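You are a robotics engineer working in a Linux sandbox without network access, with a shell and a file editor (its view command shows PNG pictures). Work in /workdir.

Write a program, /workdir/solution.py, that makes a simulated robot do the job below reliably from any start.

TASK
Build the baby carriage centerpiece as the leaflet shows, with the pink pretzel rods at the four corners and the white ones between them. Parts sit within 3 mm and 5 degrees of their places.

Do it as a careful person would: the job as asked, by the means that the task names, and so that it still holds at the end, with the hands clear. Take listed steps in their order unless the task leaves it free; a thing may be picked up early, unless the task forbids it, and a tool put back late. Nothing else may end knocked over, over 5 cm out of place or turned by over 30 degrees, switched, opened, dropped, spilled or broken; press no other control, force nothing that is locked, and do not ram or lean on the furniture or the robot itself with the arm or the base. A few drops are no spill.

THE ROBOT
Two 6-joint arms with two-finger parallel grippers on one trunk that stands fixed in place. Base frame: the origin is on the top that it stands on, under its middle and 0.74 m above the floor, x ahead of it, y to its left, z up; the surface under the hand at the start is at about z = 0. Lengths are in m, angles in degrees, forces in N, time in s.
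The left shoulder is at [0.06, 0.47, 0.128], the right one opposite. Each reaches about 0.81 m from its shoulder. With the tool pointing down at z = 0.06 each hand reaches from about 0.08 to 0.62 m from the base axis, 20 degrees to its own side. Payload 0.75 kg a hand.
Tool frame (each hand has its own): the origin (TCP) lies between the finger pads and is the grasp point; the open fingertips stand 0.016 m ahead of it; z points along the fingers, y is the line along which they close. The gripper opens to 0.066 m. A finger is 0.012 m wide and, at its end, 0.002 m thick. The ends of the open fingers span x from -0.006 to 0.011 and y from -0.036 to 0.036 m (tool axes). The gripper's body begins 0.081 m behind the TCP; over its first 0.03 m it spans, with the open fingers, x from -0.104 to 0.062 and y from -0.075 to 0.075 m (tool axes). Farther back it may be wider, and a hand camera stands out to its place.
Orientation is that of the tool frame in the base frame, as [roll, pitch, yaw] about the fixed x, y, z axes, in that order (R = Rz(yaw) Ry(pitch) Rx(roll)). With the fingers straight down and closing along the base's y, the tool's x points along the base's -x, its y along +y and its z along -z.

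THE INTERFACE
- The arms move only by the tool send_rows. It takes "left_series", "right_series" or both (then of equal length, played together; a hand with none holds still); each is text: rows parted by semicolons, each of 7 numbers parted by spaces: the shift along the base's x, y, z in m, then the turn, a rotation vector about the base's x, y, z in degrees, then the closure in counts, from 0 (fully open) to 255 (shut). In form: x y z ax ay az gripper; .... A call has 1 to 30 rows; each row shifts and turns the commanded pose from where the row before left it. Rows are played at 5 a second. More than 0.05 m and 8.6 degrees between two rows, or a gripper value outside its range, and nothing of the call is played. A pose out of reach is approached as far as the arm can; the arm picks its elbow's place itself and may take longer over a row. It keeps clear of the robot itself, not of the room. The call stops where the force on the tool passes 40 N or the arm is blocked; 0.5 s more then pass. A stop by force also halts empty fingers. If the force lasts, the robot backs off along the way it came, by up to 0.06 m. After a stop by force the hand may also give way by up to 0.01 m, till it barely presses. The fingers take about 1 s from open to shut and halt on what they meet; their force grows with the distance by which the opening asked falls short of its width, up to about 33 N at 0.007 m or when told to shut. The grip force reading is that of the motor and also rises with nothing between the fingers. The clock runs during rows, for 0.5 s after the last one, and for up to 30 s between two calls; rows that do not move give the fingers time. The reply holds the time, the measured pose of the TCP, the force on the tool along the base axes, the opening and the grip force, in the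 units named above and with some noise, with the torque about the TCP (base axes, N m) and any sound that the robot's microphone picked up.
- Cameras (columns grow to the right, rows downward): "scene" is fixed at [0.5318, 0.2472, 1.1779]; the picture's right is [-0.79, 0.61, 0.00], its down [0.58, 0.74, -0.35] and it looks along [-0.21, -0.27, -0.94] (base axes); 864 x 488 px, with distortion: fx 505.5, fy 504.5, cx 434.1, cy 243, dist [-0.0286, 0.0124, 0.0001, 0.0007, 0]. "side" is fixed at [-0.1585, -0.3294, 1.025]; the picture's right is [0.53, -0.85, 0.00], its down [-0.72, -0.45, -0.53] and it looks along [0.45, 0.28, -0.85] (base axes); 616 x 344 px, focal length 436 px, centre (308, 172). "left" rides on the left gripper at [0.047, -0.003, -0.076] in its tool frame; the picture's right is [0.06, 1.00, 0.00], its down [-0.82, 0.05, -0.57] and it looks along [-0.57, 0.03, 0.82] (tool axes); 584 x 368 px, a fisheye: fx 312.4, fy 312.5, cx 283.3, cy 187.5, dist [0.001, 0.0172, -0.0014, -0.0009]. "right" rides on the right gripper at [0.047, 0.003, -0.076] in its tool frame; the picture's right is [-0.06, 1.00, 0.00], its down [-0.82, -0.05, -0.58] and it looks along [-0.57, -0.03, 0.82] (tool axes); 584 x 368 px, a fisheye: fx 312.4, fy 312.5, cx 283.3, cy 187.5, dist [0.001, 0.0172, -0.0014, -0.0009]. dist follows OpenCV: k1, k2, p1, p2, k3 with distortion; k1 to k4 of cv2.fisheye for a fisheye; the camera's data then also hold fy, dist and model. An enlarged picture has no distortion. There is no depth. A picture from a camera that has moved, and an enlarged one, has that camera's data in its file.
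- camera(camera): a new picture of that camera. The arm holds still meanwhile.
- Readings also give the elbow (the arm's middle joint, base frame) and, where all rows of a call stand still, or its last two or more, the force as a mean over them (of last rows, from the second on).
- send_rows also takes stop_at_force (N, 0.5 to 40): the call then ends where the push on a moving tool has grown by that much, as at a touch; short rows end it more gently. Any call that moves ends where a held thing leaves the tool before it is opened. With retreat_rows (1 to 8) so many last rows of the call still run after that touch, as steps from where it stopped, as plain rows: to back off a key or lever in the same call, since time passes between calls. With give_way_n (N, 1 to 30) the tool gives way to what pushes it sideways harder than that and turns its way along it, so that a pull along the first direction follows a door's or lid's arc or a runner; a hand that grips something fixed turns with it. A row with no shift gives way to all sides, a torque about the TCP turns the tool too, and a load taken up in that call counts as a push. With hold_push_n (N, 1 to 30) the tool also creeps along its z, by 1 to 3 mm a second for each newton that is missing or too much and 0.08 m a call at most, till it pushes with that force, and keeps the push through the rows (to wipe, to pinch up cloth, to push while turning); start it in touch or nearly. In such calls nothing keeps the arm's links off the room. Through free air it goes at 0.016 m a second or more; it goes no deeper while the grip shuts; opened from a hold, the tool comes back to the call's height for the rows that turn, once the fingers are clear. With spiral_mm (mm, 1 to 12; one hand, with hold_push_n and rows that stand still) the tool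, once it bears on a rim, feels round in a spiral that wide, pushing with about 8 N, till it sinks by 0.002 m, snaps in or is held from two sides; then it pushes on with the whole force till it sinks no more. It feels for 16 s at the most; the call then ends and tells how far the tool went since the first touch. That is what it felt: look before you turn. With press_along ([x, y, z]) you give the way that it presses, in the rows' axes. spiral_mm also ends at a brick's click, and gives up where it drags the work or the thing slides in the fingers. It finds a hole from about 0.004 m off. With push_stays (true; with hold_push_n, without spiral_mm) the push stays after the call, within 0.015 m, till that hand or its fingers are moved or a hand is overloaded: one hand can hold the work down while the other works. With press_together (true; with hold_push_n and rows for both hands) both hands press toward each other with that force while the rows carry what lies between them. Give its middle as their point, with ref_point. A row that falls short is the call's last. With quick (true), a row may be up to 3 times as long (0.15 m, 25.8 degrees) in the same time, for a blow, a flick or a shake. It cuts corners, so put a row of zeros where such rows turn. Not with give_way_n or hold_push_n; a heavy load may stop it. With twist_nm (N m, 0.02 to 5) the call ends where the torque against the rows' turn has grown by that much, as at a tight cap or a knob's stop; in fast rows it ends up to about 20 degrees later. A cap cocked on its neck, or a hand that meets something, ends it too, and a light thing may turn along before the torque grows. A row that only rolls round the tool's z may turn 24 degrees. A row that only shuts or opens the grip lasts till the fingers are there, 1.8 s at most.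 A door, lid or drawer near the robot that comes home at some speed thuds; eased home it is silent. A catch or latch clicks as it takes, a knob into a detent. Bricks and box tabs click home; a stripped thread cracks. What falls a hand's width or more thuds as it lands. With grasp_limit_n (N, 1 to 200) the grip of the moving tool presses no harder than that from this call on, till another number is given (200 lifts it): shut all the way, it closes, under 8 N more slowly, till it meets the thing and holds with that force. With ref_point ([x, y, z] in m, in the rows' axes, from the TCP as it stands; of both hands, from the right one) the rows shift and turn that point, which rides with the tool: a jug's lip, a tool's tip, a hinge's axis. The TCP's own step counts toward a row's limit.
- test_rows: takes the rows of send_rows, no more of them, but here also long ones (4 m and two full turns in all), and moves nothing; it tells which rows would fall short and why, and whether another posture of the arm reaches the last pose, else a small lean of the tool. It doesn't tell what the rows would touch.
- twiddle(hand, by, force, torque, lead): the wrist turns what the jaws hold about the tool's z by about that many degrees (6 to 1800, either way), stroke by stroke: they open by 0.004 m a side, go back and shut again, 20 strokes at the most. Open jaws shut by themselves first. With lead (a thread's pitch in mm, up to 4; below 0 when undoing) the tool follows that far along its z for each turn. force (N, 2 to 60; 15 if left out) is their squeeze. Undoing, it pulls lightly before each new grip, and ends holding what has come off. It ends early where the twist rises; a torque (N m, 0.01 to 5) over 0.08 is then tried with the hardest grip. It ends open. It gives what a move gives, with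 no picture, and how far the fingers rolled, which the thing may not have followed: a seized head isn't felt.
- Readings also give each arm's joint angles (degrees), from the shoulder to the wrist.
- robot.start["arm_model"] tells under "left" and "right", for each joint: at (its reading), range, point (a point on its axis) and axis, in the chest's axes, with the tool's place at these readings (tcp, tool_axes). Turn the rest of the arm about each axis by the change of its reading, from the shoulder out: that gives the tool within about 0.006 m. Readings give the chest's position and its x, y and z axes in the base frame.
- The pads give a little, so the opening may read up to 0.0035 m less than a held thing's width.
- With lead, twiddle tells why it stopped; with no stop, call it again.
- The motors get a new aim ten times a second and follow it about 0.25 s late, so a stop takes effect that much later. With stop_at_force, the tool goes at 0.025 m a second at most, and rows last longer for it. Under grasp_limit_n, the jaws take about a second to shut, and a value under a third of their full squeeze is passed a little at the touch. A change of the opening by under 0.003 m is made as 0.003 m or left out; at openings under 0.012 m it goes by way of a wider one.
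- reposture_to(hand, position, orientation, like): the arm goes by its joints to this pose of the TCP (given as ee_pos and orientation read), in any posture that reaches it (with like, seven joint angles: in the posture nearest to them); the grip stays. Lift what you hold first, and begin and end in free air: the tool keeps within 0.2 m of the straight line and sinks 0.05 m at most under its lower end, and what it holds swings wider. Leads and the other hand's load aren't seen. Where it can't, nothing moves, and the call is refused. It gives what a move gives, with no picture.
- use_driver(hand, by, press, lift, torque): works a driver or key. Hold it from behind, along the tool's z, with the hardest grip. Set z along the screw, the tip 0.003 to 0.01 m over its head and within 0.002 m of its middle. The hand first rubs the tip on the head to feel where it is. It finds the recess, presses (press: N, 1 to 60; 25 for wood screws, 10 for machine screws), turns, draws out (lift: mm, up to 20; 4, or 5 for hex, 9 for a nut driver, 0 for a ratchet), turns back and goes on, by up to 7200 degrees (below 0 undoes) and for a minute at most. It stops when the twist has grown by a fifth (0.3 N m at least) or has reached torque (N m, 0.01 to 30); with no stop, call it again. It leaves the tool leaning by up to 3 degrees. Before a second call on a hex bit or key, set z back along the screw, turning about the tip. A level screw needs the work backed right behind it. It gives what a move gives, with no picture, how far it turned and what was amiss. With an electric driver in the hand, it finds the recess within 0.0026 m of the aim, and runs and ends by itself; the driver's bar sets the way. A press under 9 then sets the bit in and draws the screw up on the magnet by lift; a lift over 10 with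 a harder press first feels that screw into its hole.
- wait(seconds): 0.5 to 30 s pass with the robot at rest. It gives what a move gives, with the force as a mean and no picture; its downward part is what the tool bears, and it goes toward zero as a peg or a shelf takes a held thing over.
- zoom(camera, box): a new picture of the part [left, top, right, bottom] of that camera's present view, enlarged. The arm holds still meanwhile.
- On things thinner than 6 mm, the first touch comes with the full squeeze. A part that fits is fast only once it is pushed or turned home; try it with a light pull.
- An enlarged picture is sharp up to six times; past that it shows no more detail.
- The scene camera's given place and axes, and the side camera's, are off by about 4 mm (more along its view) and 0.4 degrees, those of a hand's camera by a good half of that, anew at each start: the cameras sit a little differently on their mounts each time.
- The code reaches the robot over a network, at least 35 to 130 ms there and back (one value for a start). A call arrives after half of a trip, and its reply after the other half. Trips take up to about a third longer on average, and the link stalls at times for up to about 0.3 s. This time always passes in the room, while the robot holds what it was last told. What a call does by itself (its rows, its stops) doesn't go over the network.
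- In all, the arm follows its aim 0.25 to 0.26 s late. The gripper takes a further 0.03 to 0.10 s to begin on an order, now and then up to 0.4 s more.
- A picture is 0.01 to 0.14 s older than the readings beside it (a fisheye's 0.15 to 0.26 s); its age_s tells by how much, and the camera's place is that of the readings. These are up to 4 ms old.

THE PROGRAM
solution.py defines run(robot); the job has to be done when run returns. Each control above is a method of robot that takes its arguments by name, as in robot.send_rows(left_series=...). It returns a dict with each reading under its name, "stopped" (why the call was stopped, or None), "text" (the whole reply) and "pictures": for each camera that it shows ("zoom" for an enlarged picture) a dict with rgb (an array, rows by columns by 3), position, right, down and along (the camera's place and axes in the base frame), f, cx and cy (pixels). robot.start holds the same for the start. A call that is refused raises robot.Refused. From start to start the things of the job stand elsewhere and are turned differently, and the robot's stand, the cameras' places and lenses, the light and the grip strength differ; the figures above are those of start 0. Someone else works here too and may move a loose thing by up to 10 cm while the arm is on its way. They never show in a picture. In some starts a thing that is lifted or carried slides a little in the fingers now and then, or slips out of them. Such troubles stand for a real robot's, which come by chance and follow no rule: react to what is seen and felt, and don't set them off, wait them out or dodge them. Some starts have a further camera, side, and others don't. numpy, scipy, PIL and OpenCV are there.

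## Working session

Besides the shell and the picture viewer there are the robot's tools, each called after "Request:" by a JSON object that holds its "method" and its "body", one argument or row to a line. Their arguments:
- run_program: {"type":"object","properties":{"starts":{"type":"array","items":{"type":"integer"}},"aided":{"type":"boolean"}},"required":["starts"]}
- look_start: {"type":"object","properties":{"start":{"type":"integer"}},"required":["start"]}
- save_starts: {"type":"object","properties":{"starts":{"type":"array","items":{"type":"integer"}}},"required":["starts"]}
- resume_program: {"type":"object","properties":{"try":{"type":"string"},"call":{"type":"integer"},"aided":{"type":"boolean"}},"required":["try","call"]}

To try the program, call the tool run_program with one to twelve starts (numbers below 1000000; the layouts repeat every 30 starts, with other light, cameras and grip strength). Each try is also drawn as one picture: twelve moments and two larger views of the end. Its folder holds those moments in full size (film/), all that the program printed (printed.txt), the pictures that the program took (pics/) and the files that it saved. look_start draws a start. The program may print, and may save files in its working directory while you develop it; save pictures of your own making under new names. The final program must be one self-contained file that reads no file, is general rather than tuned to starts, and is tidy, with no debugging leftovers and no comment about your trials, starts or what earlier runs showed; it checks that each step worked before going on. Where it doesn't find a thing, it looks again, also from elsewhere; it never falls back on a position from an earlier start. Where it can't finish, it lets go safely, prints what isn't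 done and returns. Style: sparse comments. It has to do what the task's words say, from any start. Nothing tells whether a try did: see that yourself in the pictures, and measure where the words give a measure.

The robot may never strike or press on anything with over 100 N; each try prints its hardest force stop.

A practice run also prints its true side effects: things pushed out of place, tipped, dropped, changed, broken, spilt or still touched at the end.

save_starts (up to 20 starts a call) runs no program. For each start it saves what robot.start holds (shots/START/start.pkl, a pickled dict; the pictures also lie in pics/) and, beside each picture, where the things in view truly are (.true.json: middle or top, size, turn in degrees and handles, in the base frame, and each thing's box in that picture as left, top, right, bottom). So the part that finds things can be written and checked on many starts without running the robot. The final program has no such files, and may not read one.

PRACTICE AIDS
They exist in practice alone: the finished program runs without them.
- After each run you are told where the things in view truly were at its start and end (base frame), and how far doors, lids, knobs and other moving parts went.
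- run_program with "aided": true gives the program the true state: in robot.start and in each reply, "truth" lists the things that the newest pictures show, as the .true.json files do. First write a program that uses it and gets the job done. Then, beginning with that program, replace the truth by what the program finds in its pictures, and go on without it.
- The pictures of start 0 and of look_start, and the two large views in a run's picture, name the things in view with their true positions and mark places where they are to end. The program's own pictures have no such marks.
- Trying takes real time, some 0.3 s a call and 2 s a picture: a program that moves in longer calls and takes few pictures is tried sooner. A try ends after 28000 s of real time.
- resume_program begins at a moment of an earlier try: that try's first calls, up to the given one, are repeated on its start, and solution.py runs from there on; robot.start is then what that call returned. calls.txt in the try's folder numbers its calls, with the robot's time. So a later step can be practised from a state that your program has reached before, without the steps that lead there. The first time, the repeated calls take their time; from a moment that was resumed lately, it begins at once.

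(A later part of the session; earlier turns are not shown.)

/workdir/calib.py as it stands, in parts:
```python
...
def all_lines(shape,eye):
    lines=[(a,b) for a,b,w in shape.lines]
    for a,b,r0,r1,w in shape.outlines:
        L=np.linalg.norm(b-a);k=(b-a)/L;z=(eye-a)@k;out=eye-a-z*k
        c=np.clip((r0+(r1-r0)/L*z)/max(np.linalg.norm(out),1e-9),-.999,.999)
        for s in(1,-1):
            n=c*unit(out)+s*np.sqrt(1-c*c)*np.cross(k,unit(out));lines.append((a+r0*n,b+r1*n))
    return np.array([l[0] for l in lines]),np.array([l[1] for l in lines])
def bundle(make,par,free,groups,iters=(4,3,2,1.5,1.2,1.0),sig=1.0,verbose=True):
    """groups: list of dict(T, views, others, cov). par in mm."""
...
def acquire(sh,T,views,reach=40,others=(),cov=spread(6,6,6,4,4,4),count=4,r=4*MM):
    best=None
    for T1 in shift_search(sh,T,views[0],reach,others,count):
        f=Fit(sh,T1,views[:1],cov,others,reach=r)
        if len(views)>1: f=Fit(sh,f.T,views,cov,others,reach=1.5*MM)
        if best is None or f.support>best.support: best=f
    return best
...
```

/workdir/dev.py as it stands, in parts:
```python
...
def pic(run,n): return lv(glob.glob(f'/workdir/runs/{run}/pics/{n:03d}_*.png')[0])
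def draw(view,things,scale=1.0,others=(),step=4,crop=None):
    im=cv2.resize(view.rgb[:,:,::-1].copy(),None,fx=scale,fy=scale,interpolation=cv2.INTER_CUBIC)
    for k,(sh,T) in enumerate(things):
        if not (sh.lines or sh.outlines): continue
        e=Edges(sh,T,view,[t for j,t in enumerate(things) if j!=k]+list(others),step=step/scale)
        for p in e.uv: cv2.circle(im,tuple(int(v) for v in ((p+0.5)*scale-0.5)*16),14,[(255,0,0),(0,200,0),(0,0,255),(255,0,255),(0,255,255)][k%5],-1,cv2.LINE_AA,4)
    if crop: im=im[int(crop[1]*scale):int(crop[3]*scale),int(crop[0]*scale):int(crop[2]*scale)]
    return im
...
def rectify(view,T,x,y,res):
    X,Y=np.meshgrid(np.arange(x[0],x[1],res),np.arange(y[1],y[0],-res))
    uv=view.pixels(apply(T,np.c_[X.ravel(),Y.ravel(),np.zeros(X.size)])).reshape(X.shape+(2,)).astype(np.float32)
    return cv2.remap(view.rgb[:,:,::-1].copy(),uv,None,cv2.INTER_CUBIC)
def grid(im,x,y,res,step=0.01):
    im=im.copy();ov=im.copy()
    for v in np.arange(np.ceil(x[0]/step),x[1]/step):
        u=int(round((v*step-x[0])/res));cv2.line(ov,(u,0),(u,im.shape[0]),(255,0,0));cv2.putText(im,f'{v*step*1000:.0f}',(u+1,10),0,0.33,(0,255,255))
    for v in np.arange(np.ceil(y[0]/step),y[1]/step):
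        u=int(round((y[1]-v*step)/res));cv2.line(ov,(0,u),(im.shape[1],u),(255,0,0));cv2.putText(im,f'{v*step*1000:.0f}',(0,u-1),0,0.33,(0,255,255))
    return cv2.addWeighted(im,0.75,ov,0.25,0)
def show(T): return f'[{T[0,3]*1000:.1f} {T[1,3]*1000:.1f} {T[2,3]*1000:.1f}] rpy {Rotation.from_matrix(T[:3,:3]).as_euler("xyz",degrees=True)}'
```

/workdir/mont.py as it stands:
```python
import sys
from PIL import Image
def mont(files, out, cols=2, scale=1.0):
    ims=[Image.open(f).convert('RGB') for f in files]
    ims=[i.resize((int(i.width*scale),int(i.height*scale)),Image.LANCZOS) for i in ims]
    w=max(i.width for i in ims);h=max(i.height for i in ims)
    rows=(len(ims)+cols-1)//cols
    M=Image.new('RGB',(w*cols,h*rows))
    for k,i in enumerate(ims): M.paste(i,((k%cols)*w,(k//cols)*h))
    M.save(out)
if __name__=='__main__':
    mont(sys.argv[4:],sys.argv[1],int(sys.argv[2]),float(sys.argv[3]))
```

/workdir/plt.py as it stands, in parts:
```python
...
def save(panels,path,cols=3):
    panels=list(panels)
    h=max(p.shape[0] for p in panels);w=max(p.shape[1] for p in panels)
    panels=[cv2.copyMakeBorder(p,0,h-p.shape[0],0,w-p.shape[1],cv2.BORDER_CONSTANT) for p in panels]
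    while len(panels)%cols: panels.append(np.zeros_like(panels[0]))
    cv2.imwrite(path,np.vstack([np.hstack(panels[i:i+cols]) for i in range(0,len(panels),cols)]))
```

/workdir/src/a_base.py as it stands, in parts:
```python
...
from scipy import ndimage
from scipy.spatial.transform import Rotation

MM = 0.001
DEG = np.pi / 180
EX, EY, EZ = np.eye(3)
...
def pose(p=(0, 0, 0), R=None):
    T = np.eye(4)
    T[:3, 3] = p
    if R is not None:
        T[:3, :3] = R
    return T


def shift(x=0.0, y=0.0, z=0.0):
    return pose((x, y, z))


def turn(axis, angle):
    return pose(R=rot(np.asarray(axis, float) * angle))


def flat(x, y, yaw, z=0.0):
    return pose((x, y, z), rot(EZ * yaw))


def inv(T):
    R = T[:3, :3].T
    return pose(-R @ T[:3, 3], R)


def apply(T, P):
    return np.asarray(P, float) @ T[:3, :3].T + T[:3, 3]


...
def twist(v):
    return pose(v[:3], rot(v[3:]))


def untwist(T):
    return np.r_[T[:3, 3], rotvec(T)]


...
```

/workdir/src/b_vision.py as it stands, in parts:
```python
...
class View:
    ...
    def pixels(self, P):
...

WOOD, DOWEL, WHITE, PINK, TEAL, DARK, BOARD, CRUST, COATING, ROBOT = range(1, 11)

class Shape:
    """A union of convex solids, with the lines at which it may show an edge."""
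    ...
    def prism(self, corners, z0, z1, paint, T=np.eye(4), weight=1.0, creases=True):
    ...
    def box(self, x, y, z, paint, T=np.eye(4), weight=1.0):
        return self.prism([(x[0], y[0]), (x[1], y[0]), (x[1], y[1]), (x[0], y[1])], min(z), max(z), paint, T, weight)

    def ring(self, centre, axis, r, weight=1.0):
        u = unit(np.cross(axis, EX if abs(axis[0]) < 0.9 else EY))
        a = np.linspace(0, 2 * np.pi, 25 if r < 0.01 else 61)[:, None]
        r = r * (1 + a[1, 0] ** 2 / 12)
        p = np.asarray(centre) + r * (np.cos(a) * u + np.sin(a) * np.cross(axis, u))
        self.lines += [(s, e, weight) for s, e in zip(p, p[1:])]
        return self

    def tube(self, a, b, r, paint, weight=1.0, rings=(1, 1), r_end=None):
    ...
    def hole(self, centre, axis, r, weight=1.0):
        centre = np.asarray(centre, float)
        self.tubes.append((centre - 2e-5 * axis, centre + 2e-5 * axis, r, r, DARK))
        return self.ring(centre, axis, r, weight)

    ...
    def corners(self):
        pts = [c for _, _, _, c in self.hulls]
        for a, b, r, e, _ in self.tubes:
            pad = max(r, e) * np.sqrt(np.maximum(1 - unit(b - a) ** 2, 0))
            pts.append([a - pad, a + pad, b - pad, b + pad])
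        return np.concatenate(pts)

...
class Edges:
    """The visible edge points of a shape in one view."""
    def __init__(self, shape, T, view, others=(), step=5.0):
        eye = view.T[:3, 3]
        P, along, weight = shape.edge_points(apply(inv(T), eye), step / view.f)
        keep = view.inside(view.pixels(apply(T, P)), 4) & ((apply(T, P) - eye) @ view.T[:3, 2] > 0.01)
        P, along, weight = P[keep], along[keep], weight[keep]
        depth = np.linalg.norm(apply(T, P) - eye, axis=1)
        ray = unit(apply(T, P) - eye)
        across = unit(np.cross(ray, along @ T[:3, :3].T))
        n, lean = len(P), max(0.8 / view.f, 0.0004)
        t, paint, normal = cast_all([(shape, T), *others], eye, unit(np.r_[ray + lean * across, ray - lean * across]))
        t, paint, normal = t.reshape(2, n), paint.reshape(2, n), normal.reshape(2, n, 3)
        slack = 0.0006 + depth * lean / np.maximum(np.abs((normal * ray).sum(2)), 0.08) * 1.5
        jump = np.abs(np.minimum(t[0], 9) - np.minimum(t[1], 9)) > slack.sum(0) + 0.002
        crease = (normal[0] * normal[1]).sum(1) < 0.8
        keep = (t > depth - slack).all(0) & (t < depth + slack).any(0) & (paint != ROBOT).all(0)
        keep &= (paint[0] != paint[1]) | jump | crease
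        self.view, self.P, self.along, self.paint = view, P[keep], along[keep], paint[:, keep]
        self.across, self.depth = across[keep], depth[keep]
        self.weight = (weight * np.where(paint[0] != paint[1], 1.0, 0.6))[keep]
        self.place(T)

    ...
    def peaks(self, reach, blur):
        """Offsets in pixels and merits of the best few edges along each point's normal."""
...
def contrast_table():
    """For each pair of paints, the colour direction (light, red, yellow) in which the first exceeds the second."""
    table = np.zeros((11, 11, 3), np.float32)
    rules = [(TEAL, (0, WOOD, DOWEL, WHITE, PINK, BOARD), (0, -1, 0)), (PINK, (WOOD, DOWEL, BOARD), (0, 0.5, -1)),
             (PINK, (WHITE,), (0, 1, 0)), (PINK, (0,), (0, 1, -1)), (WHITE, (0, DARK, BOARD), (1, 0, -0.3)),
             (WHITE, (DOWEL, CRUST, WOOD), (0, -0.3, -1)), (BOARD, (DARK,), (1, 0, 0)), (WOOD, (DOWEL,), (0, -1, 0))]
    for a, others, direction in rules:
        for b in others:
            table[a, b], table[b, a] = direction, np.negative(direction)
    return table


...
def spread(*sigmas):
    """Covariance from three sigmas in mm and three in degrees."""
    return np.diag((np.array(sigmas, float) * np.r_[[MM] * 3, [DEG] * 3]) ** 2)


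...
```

View /workdir/tmp/a.png

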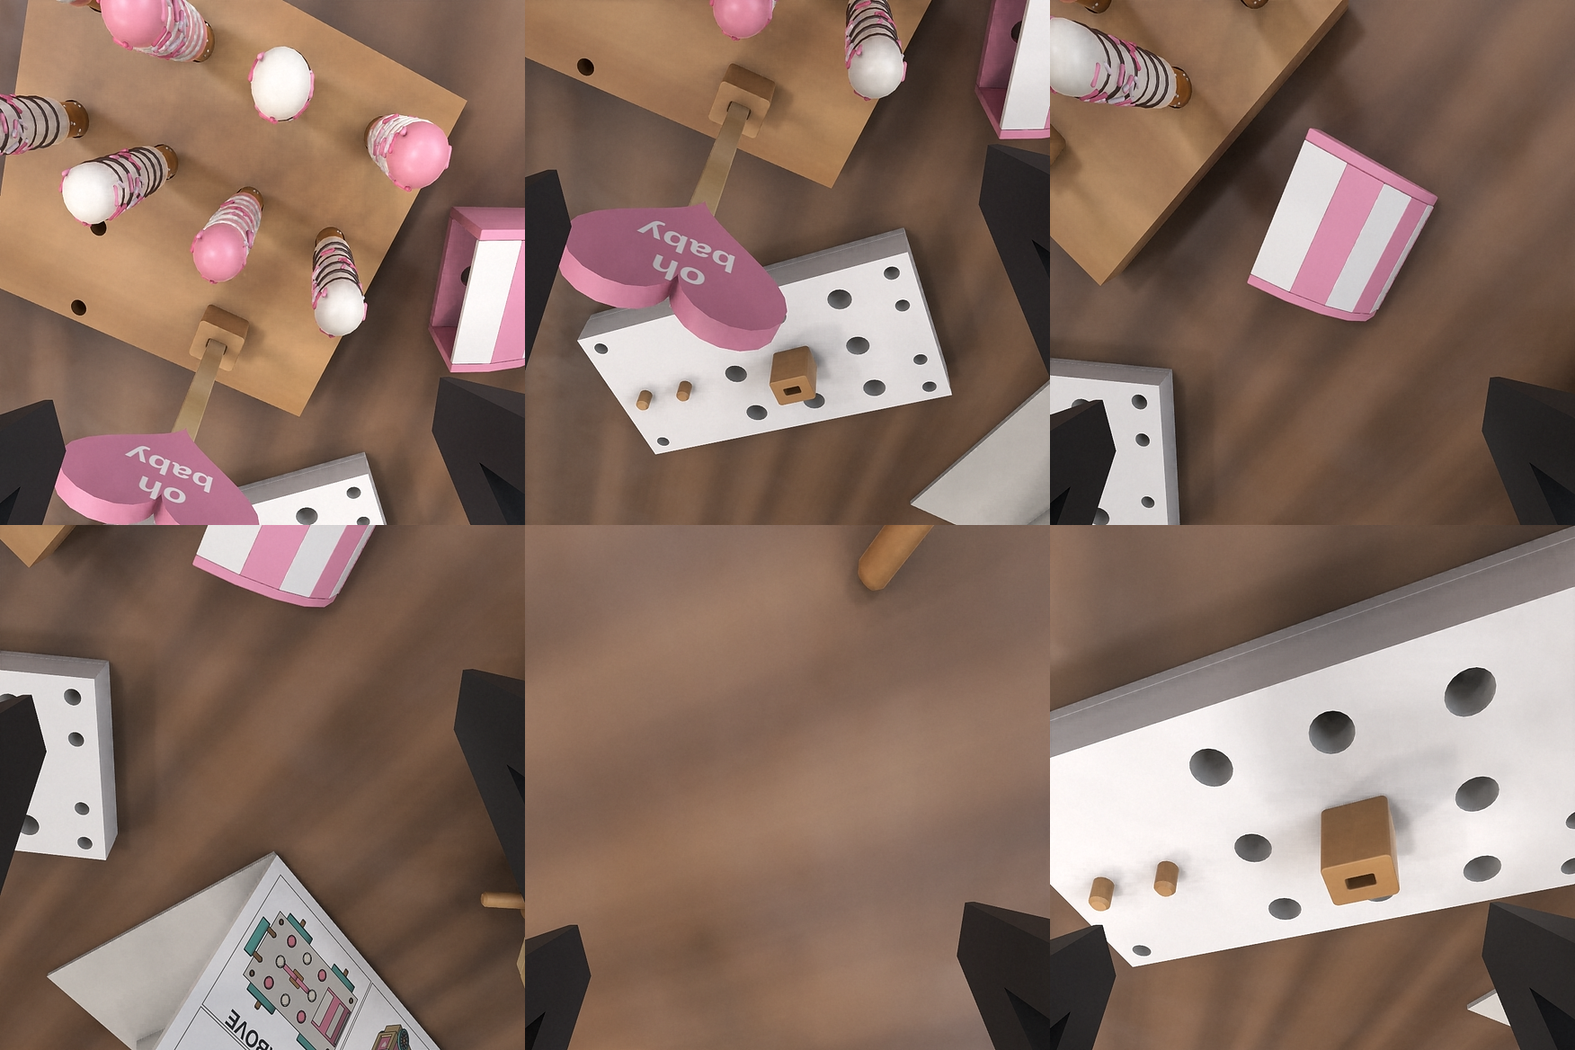

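View /workdir/tmp/b.png

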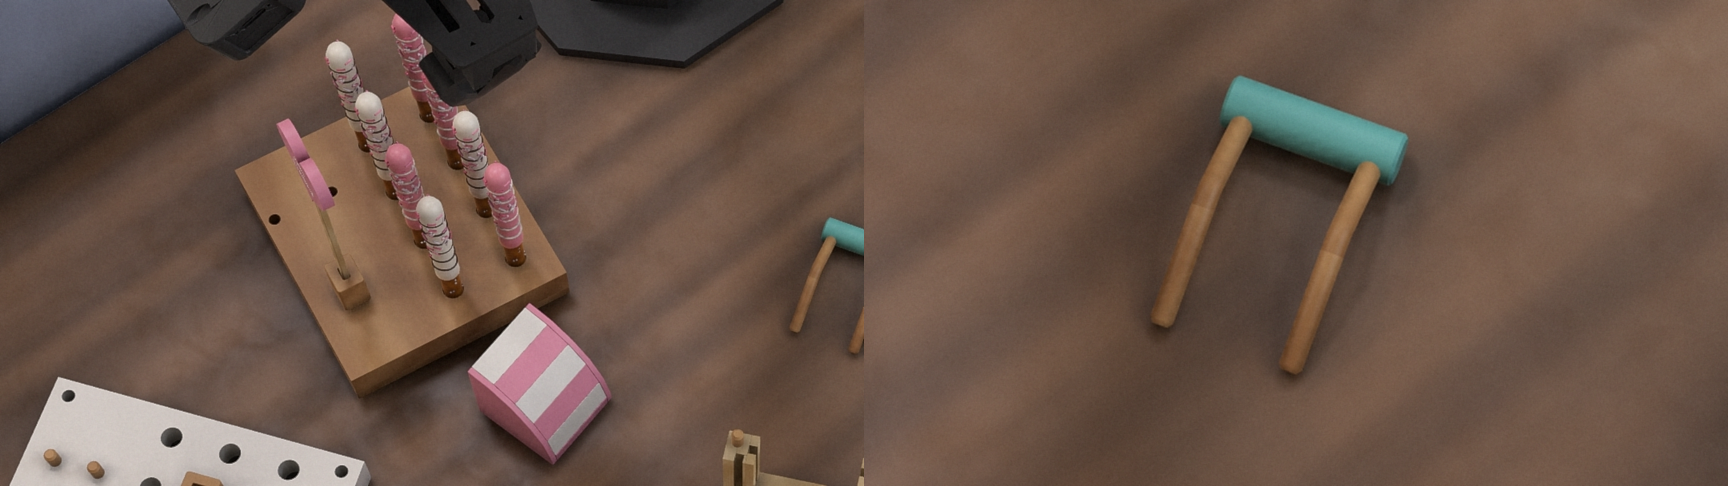

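```bash
cd /workdir && cat >> tmp/shapes.py <<'EOF'
G=lambda p:type('g',(),{k:v*MM for k,v in p.items()})
WH=dict(R=27.5,W=6,c=0.8,ri=22,rh=9.5,wh=6,ro=5.3)
def wheel(p):
    g=G(p);s=Shape()
    s.tube((0,-g.W+g.c,0),(0,g.W-g.c,0),g.R,TEAL,rings=(0.5,0.5))
    for k in(1,-1):
        s.tube((0,k*(g.W-g.c),0),(0,k*g.W,0),g.R,TEAL,rings=(0,1),r_end=g.R-g.c)
        s.tube((0,k*(g.W-1e-4),0),(0,k*(g.W+1e-5),0),g.ri,COATING,rings=(0,1))
        s.tube((0,k*(g.wh-2e-3),0),(0,k*(g.wh+1e-4),0),g.rh,DOWEL,rings=(0,1))
        s.hole((0,k*(g.wh+1e-4),0),EY,g.ro)
    return s
PR=dict(x0=-100,x1=100,y0=-193,y1=46,H=20,wx=45,wy0=-128,wy1=-173,wz=35,sx=50,sy=-78,ly=26,top=62,t=2,sl=34.5,ll=81.5,**WH)
def prack(p):
    g=G(p);s=Shape().box((g.x0,g.x1),(g.y0,g.y1),(0,g.H),BOARD);w=wheel(p)
    for k in(1,-1):
        for y in(g.wy0,g.wy1): s.add(w,shift(k*g.wx,y,g.wz))
        s.box((k*g.sx-g.sl,k*g.sx+g.sl),(g.sy-g.t,g.sy+g.t),(0.008,g.top),PINK)
        s.box((-g.ll,g.ll),(k*g.ly-g.t,k*g.ly+g.t),(0.008,g.top),PINK)
    return s
EOF
cat > tmp/m1.py <<'EOF'
exec(open('tmp/shapes.py').read())
T0=flat(.3615,.291,-65*DEG);sh=prack(PR);groups=[]
for n in(207,212,218):
    vs=[pic('005_start0',n+k) for k in range(3)]
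    f=acquire(sh,T0,vs,reach=25);print(n,f.support,show(f.T));groups.append(dict(T=f.T,views=vs[1:]))
for n in(7,9):
    vs=[pic('002_start0',n)];f=acquire(sh,T0,vs,reach=25);print(n,f.support,show(f.T));groups.append(dict(T=f.T,views=vs))
p=bundle(prack,PR,['x0','x1','y0','y1','H','wy0','wy1','sy','sx','top','t','R','W','c','ri','rh','wh','ro'],groups,iters=(10,8,6,4,3,2,1.5,1.2),sig=3)
sh=prack(p)
plt.save([draw(g['views'][0],[(sh,g['T'])])[:486,:584] if i<3 else draw(g['views'][0],[(sh,g['T'])],scale=584/g['views'][0].size[0]) for i,g in enumerate(groups)][:3],'tmp/a.png',3)
EOF
rm -f tmp/a.png; ./py tmp/m1.py
```

```text
207 0.6253963174848943 [357.6 296.7 4.1] rpy [ -0.09   1.76 -64.21]
212 0.5592813516175312 [360.8 299.5 0.8] rpy [  0.16   0.05 -64.  ]
218 0.6667585370160282 [358.5 300.7 3.5] rpy [ -0.01   1.98 -64.27]
7 0.8167702522880899 [366.4 294.6 1.9] rpy [ -0.08   0.02 -65.14]
9 0.7992969057363282 [368.3 292.2 5.2] rpy [  1.04  -0.03 -64.99]
support 0.86 x0=-100.31(0.11) x1=100.15(0.04) y0=-193.22(0.07) y1=50.70(0.12) H=18.89(0.03) wy0=-127.90(0.06) wy1=-172.74(0.06) sy=-77.72(0.04) sx=50.16(0.02) top=61.35(0.04) t=2.29(0.01) R=27.28(0.01) W=6.11(0.01) c=-0.00(0.00) ri=22.11(0.01) rh=10.07(0.02) wh=6.03(0.01) ro=5.70(0.02)
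```

View /workdir/tmp/a.png

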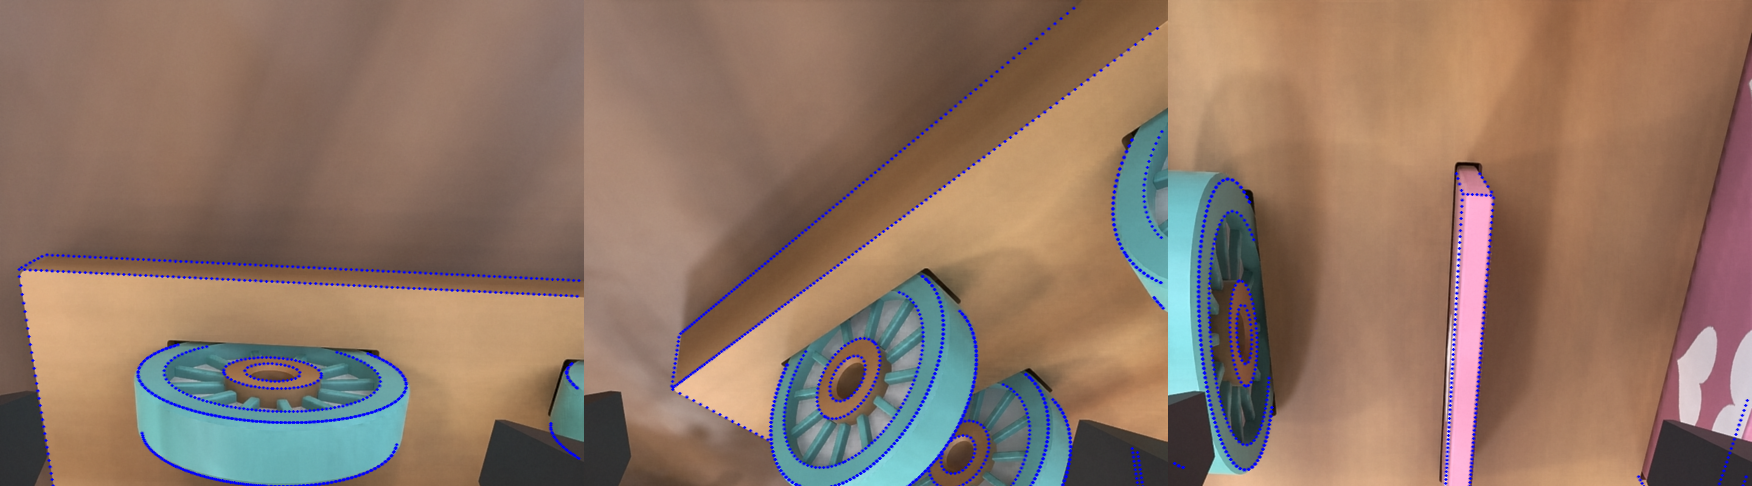

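```bash
cd /workdir && cat >> tmp/shapes.py <<'EOF'
RD=dict(rr=7.3,rb=6,zc=40,L=130)
def rod(p,paint=COATING):
    g=G(p);s=Shape().tube((0,0,0),(0,0,g.zc),g.rb,CRUST,rings=(1,0)).tube((0,0,g.zc),(0,0,g.L-g.rr),g.rr,COATING,rings=(1,0))
    a=np.linspace(0,1.45,5)
    for u,v in zip(a,a[1:]):
        s.tube((0,0,g.L-g.rr+g.rr*np.sin(u)),(0,0,g.L-g.rr+g.rr*np.sin(v)),g.rr*np.cos(u),paint,rings=(0,0.5),r_end=g.rr*np.cos(v))
    return s
RR=dict(x0=-56,x1=113,y0=-120,y1=30,H=30,bl=10.5,bw=8.5,bh=52,rx=-30,rp=40,ry0=-54.5,ry1=-98.5,hx=68,hy0=22,hy1=-18,hr=3.8,**RD)
def rrack(p,rods=True):
    g=G(p);s=Shape().box((g.x0,g.x1),(g.y0,g.y1),(0,g.H),BOARD).box((-g.bl,g.bl),(-g.bw,g.bw),(g.H,g.bh),DOWEL)
    for y in(g.hy0,g.hy1): s.hole((g.hx,y,g.H),EZ,g.hr)
    r=rod(p)
    for i in range(4):
        for y in(g.ry0,g.ry1): s.add(r,shift(g.rx+i*g.rp,y,0.008))
    return s
EOF
cat > tmp/m1.py <<'EOF'
exec(open('tmp/shapes.py').read())
T0=flat(.373,-.353,-98*DEG);sh=rrack(RR);groups=[]
for n in(224,230,248):
    vs=[pic('005_start0',n+k) for k in range(3)]
    f=acquire(sh,T0,vs,reach=40,count=8);print(n,f.support,show(f.T));groups.append(dict(T=f.T,views=vs[1:]))
for n in(11,):
    vs=[pic('002_start0',n)];f=acquire(sh,T0,vs,reach=25);print(n,f.support,show(f.T));groups.append(dict(T=f.T,views=vs))
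p=bundle(rrack,RR,[k for k in RR if k not in('rp',)],groups,iters=(12,10,8,6,4,3,2,1.5,1.2),sig=3)
sh=rrack(p)
ims=[draw(g['views'][0],[(sh,g['T'])]) for g in groups[:2]]+[draw(groups[3]['views'][0],[(sh,groups[3]['T'])],scale=1.2,crop=(170,0,657,486))]
plt.save([cv2.resize(i,(584,584)) for i in ims],'tmp/a.png',3)
pickle.dump([g['T'] for g in groups],open('tmp/rrT.pkl','wb'))
EOF
rm -f tmp/a.png; ./py tmp/m1.py
```

```text
224 0.7389864357365583 [358.8 -334.6 -4.4] rpy [ -2.46   2.15 -96.8 ]
230 0.6638962840383255 [359.2 -328.1 -4.7] rpy [ -3.72   3.91 -96.38]
248 0.7908079307604804 [358.0 -332.6 -12.4] rpy [ -3.01   3.17 -96.07]
11 0.6204081712153627 [379.5 -352.4 1.4] rpy [ -0.14  -0.14 -98.05]
support 0.86 x0=-55.92(0.09) x1=116.44(0.17) y0=-122.35(0.18) y1=29.38(0.09) H=22.87(0.29) bl=11.01(0.04) bw=6.55(0.05) bh=48.01(0.36) rx=-29.61(0.09) ry0=-54.68(0.15) ry1=-98.52(0.16) hx=70.83(0.13) hy0=22.22(0.13) hy1=-18.08(0.17) hr=3.64(0.06) rr=7.83(0.04) rb=6.00(3.00) zc=58.81(0.44) L=129.13(0.52)
```

View /workdir/tmp/a.png

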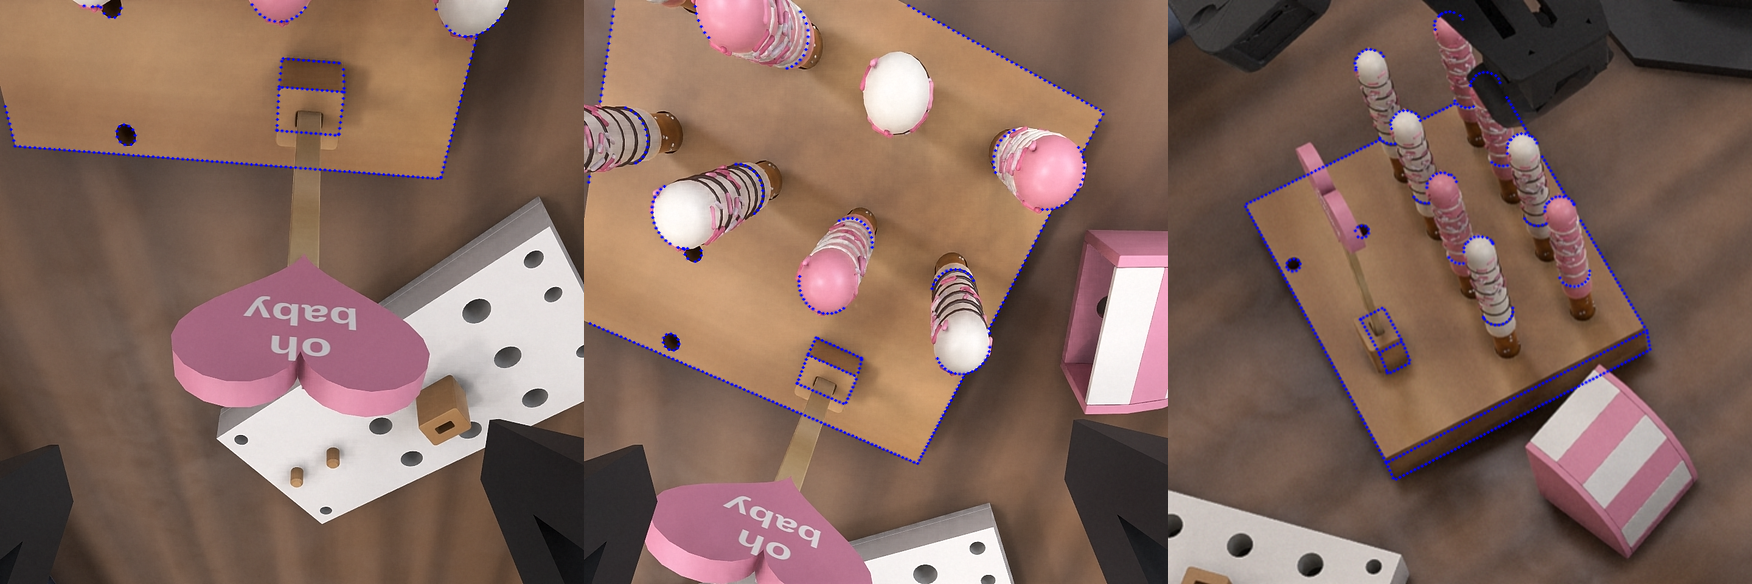

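```bash
cd /workdir && sed -i 's/0.08) \* 1.5/0.08) * 2.4/' src/b_vision.py && cat >> tmp/shapes.py <<'EOF'
HD=dict(R=60,xc=30,zc=0,W=29,t=4,Ri=59.5,ft=6,th=3,hx=14,hr=4.3)
def hood(p,n=5,m=10):
    g=G(p);s=Shape();Txz=turn(EX,np.pi/2)
    arc=lambda r,a:np.c_[g.xc-r*np.sin(a),g.zc+r*np.cos(a)]
    for k in(1,-1):
        s.prism(np.r_[[(g.xc,0)],arc(g.R,np.linspace(0,np.pi/2,m+1))],k*g.W-(k>0)*g.t,k*g.W+(k<0)*g.t,PINK,Txz,creases=False)
    a=np.linspace(0,np.pi/2,n+1)
    for i in range(n):
        s.prism(np.r_[arc(g.Ri,a[i:i+2]),arc(g.Ri-g.th,a[i:i+2][::-1])],-g.W+g.t,g.W-g.t,PINK if i%2 else WHITE,Txz)
    s.box((g.xc-g.R+0.004,g.xc),(-g.W+g.t,g.W-g.t),(0,g.ft),PINK)
    return s
HA=dict(gr=7.5,gl=27,ly=20,lr=3.3,z1=44,gx=23,gz=70.5,c=1)
def handle(p):
    g=G(p);s=Shape().tube((g.gx,-g.gl,g.gz),(g.gx,g.gl,g.gz),g.gr,TEAL)
    for k in(1,-1):
        y=k*g.ly
        s.tube((0,y,0),(0,y,g.c),g.lr-g.c,DOWEL,rings=(1,0),r_end=g.lr).tube((0,y,g.c),(0,y,g.z1),g.lr,DOWEL,rings=(0,0)).tube((0,y,g.z1),(g.gx,y,g.gz),g.lr,DOWEL,rings=(0,0))
    return s
EOF
cat > tmp/m1.py <<'EOF'
exec(open('tmp/shapes.py').read())
Ts=pickle.load(open('tmp/rrT.pkl','rb'));T0=flat(.373,-.353,-98*DEG)
ims=[]
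v=pic('005_start0',225);T=Ts[0]@turn(EX,np.pi/2)@shift(z=0.0035)
X,Y=(-.04,.04),(.04,.21);ims.append(grid(rectify(v,T,X,Y,.00025),X,Y,.00025))
sh=hood(HD)
for (run,n,T) in(('005_start0',249,Ts[2]),('002_start0',11,Ts[3])):
    v=pic(run,n);f=acquire(sh,T@inv(T0)@flat(.319,-.228,-76*DEG),[v],reach=20,cov=spread(3,3,3,2,2,2));print(f.support,show(f.T))
    c=v.pixels(apply(f.T,(0,0,.03)))[0];h=170 if n==249 else 100;c=np.maximum(c,h);c=np.minimum(c,v.size-h)
    ims.append(draw(v,[(sh,f.T)],scale=340/h,crop=(c[0]-h,c[1]-h,c[0]+h,c[1]+h))[:680,:680])
out=np.zeros((680,sum(i.shape[1] for i in ims),3),np.uint8);x=0
for i in ims: out[:i.shape[0],x:x+i.shape[1]]=i[:680];x+=i.shape[1]
cv2.imwrite('tmp/a.png',out)
for s in range(20):
    for t in json.load(open(f'shots/{s}/pics/000_scene.true.json'))['things']:
        if 'handle' in t['name'] and s in(0,1,13): print(t)
EOF
rm -f tmp/a.png; ./py tmp/m1.py
```

```text
0.6613496516172672 [303.4 -209.9 0.3] rpy [ -0.72   5.51 -73.86]
0.6483498449659426 [326.6 -229.1 2.2] rpy [  0.25   0.78 -75.17]
{'name': 'carriage handle', 'centre': [0.12, -0.174, 0.005], 'size': [0.034, 0.054, 0.078], 'yaw': -150.0, 'tilt': 68, 'foot_top_z': [-0.025, 0.035], 'box': [443, 174, 473, 208]}
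{'name': 'carriage handle', 'centre': [0.42, -0.427, 0.005], 'size': [0.034, 0.054, 0.078], 'yaw': 7.0, 'tilt': 68, 'foot_top_z': [-0.025, 0.035], 'box': [559, 123, 599, 162]}
{'name': 'carriage handle', 'centre': [0.211, -0.434, 0.019], 'size': [0.034, 0.054, 0.078], 'yaw': 97.0, 'tilt': 93, 'foot_top_z': [0.0, 0.038], 'box': [616, 183, 654, 216]}
```

View /workdir/tmp/a.png

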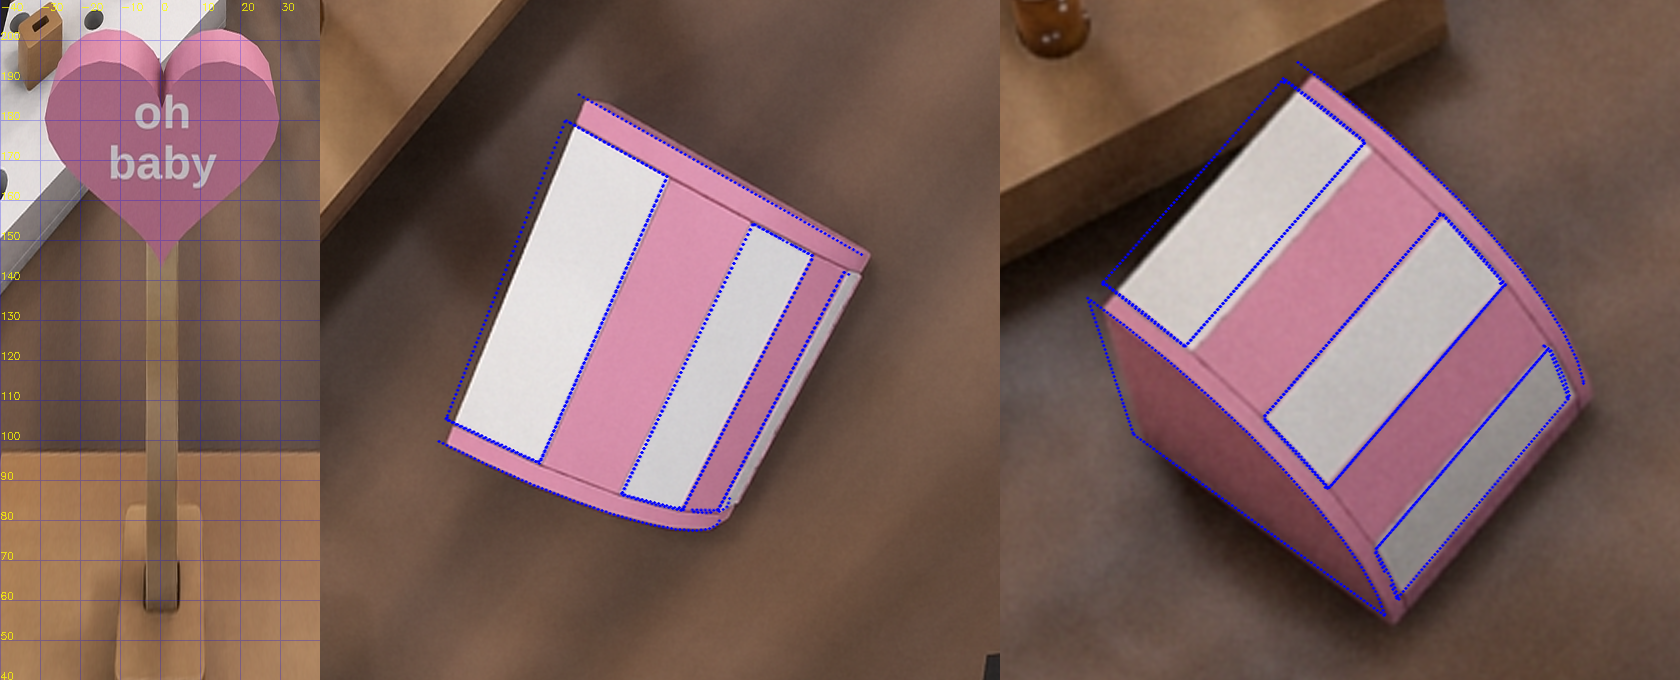

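```bash
cd /workdir && ls runs/006_start0/pics | grep png | tr '\n' ' '; cat > tmp/m2.py <<'EOF'
from dev import *
fs=sorted(glob.glob('runs/006_start0/pics/1[4-6]*_*.png'))
ims=[cv2.imread(f) for f in fs]
print([(os.path.basename(f),i.shape) for f,i in zip(fs,ims)][:6])
sel=[i for i in ims if i.shape[0]==368][:6:2]
z=[i for i in ims if i.shape[0]==584]
g=lambda i:np.clip(255*(i/255.)**0.55,0,255).astype(np.uint8)
cv2.imwrite('tmp/a.png',np.vstack([np.hstack([g(i) for i in sel]),np.hstack([g(z[k]) for k in (0,len(z)//2,len(z)-2)])]))
EOF
rm -f tmp/a.png; ./py tmp/m2.py
```

```text
000_left.png 000_right.png 000_scene.png 000_side.png 120_left.png 121_zoom.png 125_left.png 126_zoom.png 129_left.png 130_zoom.png 134_left.png 135_zoom.png 138_left.png 139_zoom.png 141_right.png 142_zoom.png 143_left.png 145_right.png 146_zoom.png 147_left.png 150_right.png 151_zoom.png 152_left.png 154_right.png 155_zoom.png 156_left.png 158_right.png 159_zoom.png 160_left.png 162_right.png 163_zoom.png 164_left.png [('141_right.png', (368, 584, 3)), ('142_zoom.png', (584, 584, 3)), ('143_left.png', (368, 584, 3)), ('145_right.png', (368, 584, 3)), ('146_zoom.png', (584, 584, 3)), ('147_left.png', (368, 584, 3))]
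```

View /workdir/tmp/a.png

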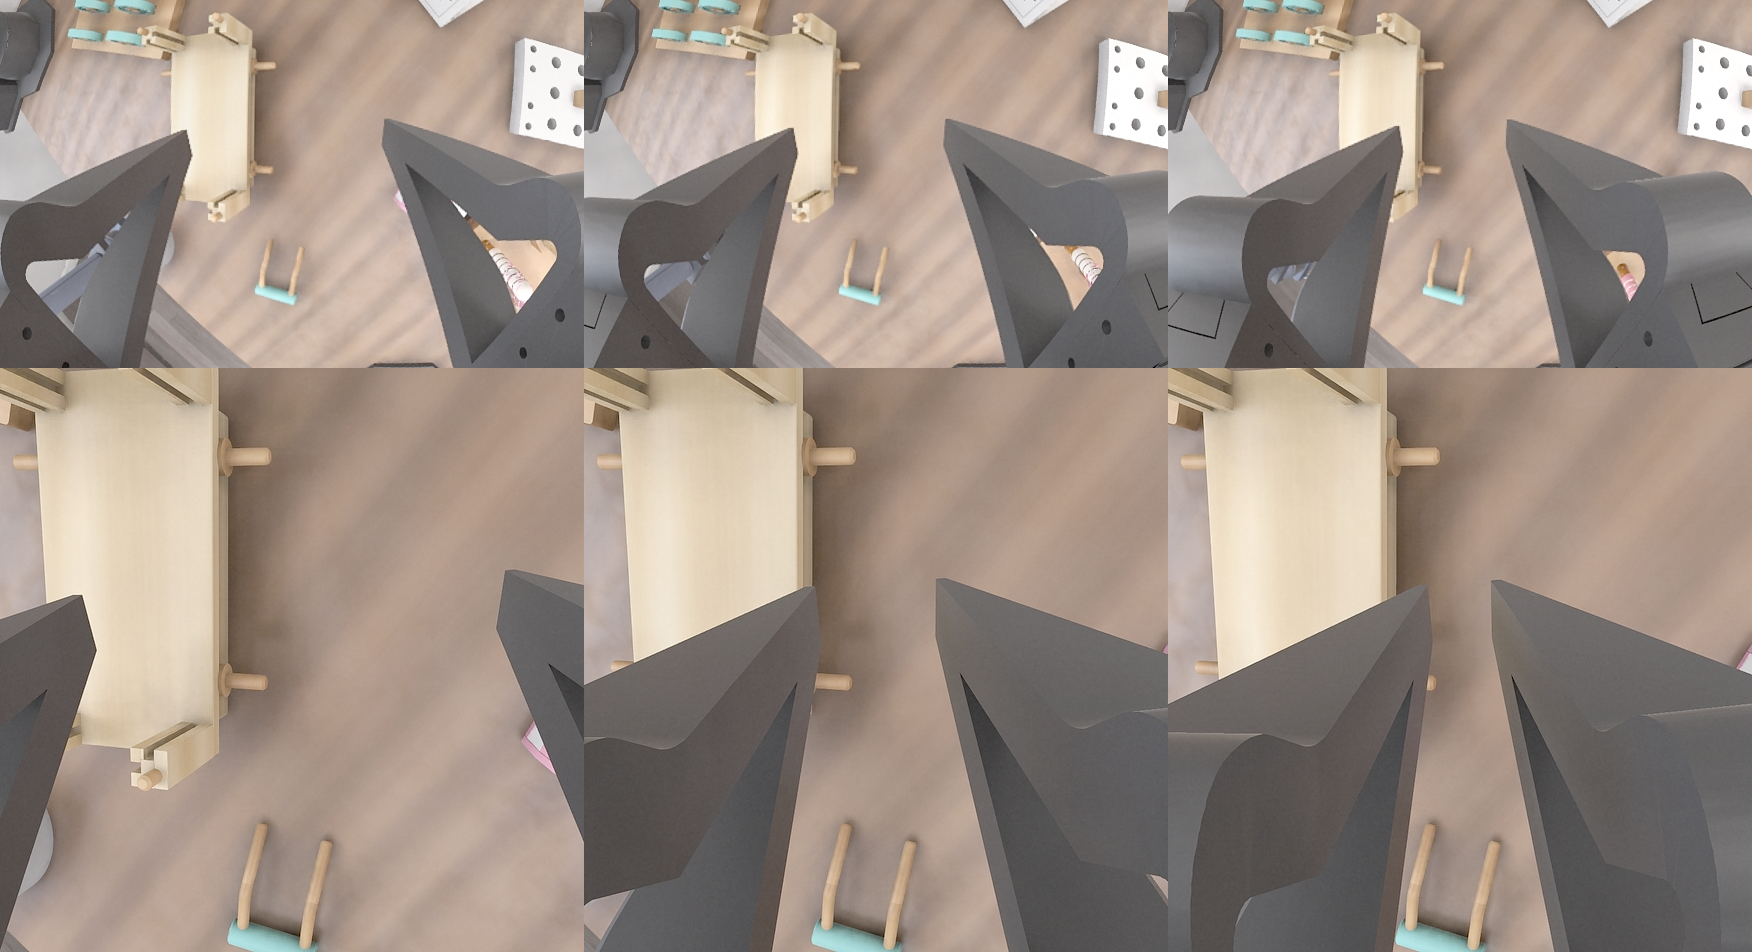

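```bash
cd /workdir && python3 - <<'EOF'
s=open('src/b_vision.py').read()
s=s.replace("    def ring(self, centre","""    def frustum(self, low, high, paint, weight=1.0):
        \"\"\"The solid between two matching rings of corners.\"\"\"
        c = np.r_[low, high]
        planes = np.unique(ConvexHull(c).equations.round(7), axis=0)
        self.hulls.append((planes[:, :3], -planes[:, 3], paint, c))
        if weight:
            for a, b in ((low, np.roll(low, -1, 0)), (high, np.roll(high, -1, 0)), (low, high)):
                self.lines += [(p, q, weight) for p, q in zip(a, b)]
        return self

    def ring(self, centre""")
s=s.replace("WOOD, DOWEL, WHITE, PINK, TEAL, DARK, BOARD, CRUST, COATING, ROBOT = range(1, 11)","WOOD, DOWEL, WHITE, PINK, TEAL, DARK, BOARD, CRUST, COATING, FINGER, ROBOT = range(1, 12)")
s=s.replace("np.zeros((11, 11, 3)","np.zeros((12, 12, 3)")
open('src/b_vision.py','w').write(s)
s=open('src/a_base.py').read()
s=s.replace("from scipy.spatial.transform","from scipy.spatial import ConvexHull\nfrom scipy.spatial.transform")
open('src/a_base.py','w').write(s)
EOF
cat > tmp/m2.py <<'EOF'
exec(open('tmp/shapes.py').read())
import calib
log=pickle.load(open('runs/006_start0/log.pkl','rb'))
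FG=dict(xa=-6,xb=6,t=2,ra=-17,rb=20,rt=13,y0=0,z=16,zr=-25)
def fingers(p,w):
    g=G(p);s=Shape()
    for k in(1,-1):
        q=lambda xa,xb,t,z:np.array([(xa,k*(w/2+g.y0),z),(xb,k*(w/2+g.y0),z),(xb,k*(w/2+g.y0+t),z),(xa,k*(w/2+g.y0+t),z)])
        A,B=q(g.xa,g.xb,g.t,g.z),q(g.ra,g.rb,g.rt,g.zr)
        s.frustum(A,B,FINGER,0);s.lines+=[(A[0],A[1],1),(A[1],A[2],1),(A[0],B[0],1),(A[2],B[2],1)]
    return s
W=[.0659,.050,.0351,.0189,.0101]
def camT(side): return pose((.047,.0027*(1 if side=='right' else -1),-.0757),Rotation.from_euler('xyz',[-35.1,0,93.45 if side=='right' else 86.6],degrees=True).as_matrix())
data={'right':[(n+k,w) for n,w in zip((141,145,150,154,158),W) for k in(0,1)],'left':[(n+2,w) for n,w in zip((141,145,150,154,158),W)]}
V={s:[(pic('006_start0',n),w) for n,w in d] for s,d in data.items()}
for s in V:
    for v,w in V[s]: v.T=camT(s)
p=dict(FG);free=['t','ra','rb','rt','y0','xa'];T={s:np.eye(4) for s in V};nf=len(free)
for px in(12,10,8,6,4,3,2,1.5,1,1):
    N=nf+12;H=np.zeros((N,N));b=np.zeros(N);res=[]
    for gi,s in enumerate(V):
        sl=slice(nf+6*gi,nf+6*gi+6);Pi=np.linalg.inv(spread(2,2,2,.3,.3,.3));H[sl,sl]+=Pi*30;b[sl]-=30*Pi@untwist(T[s])
        for v,w in V[s]:
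            sh=fingers(p,w);e=Edges(sh,T[s],v,step=3);eye=v.T[:3,3];A,B=all_lines(sh,eye)
            d=B-A;fr=np.clip(((e.P[:,None]-A)*d).sum(2)/((d*d).sum(1)),0,1)
            i=np.linalg.norm(A+fr[...,None]*d-e.P[:,None],axis=2).argmin(1);fr=fr[np.arange(len(i)),i][:,None]
            Js=np.zeros((len(i),N))
            for k,n in enumerate(free):
                A2,B2=all_lines(fingers({**p,n:p[n]+.05},w),eye);Js[:,k]=(((A2-A)[i]*(1-fr)+(B2-B)[i]*fr)*e.J[:,:3]).sum(1)/.05
            Js[:,sl]=e.J;o,m=e.peaks(px*2.5,1.);vote=m*np.exp(-.5*(o/px)**2);t=vote.sum(1);ww=t/(t+.25);r=(vote*o).sum(1)/(t+1e-9)
            H+=Js.T@(Js*ww[:,None]);b+=Js.T@(ww*r);res+=list(r[ww>.5])
    H[:nf,:nf]+=np.eye(nf)/4;x=np.linalg.solve(H,b)
    for k,n in enumerate(free): p[n]+=x[k]
    for gi,s in enumerate(V): T[s]=T[s]@twist(x[nf+6*gi:nf+6*gi+6])
print({k:round(v,2) for k,v in p.items()},np.std(res),len(res));[print(s,show(T[s])) for s in T]
plt.save([draw(V['right'][k][0],[(fingers(p,V['right'][k][1]),T['right'])])[150:550] for k in(1,5,9)],'tmp/a.png',3)
EOF
rm -f tmp/a.png; ./py tmp/m2.py
```

```text
{'xa': np.float64(-5.72), 'xb': 6, 't': np.float64(-0.04), 'ra': np.float64(-11.06), 'rb': np.float64(14.59), 'rt': np.float64(16.8), 'y0': np.float64(1.27), 'z': 16, 'zr': -25} 0.5657650674566896 2192
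right [0.4 0.8 4.0] rpy [ 0.08 -0.05 -0.02]
left [5.9 -0.4 0.7] rpy [-0.04  0.09  0.11]
```

View /workdir/tmp/a.png

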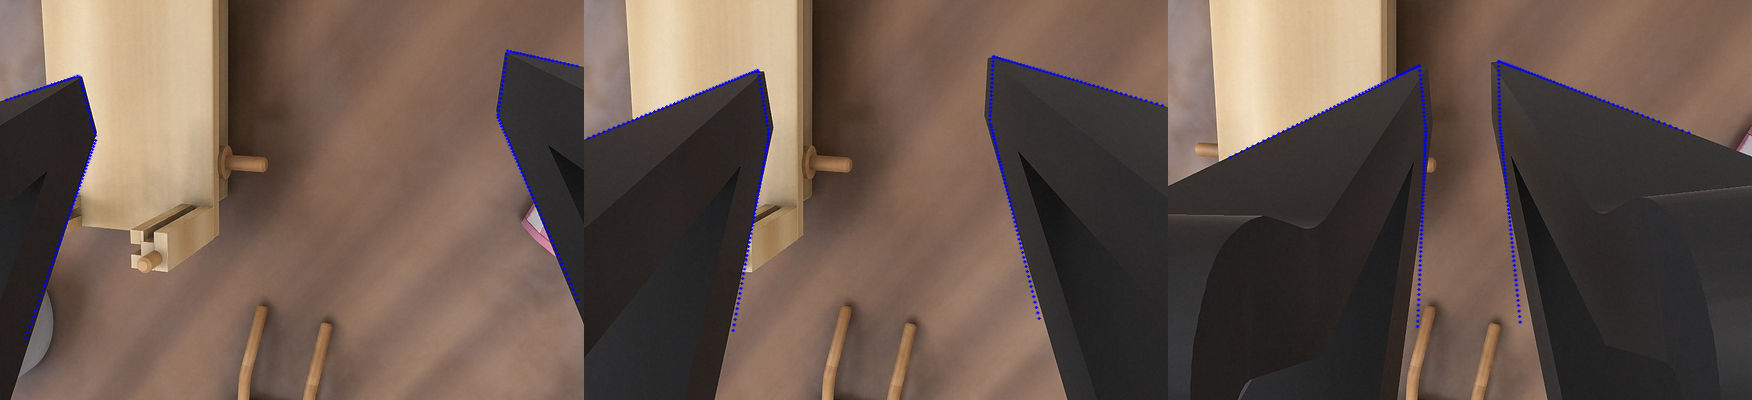

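```bash
cd /workdir && sed -i 's/zr=-25)/zr=-25,yr=2)/; s/q=lambda xa,xb,t,z:np.array.*/q=lambda xa,xb,t,z,y:np.array([(xa,k*(w\/2+y),z),(xb,k*(w\/2+y),z),(xb,k*(w\/2+y+t),z),(xa,k*(w\/2+y+t),z)])/; s/A,B=q(g.xa,g.xb,g.t,g.z),q(g.ra,g.rb,g.rt,g.zr)/A,B=q(g.xa,g.xb,g.t,g.z,g.y0),q(g.ra,g.rb,g.rt,g.zr,g.yr)/; s/free=\[.t.,.ra.,.rb.,.rt.,.y0.,.xa.\]/free=["t","ra","rt","y0","xa","yr"]/; s/for px in(12,10,8,6,4,3,2,1.5,1,1)/for px in(12,10,8,6,6,4,4,3,3,2,2,1.5,1,1)/; s/rb=20/rb=18.5/' tmp/m2.py; rm -f tmp/a.png; ./py tmp/m2.py; cat > tmp/m3.py <<'EOF'
from dev import *
g=lambda i:np.clip(255*(i/255.)**0.55,0,255).astype(np.uint8)
cv2.imwrite('tmp/b.png',np.hstack([g(cv2.imread(f'runs/006_start0/pics/{n}_zoom.png')) for n in(121,126,135)]))
EOF
./py tmp/m3.py; python3 mont.py tmp/c.png 1 1.0 tmp/a.png tmp/b.png
```

```text
{'xa': np.float64(-2.93), 'xb': 6, 't': np.float64(4.23), 'ra': np.float64(-17.55), 'rb': 18.5, 'rt': np.float64(7.18), 'y0': np.float64(-0.09), 'z': 16, 'zr': -25, 'yr': np.float64(4.02)} 0.5147896570500751 2714
right [0.2 0.8 1.3] rpy [-0.11  0.22 -0.06]
left [5.8 -0.4 -2.4] rpy [0.04 0.13 0.  ]
```

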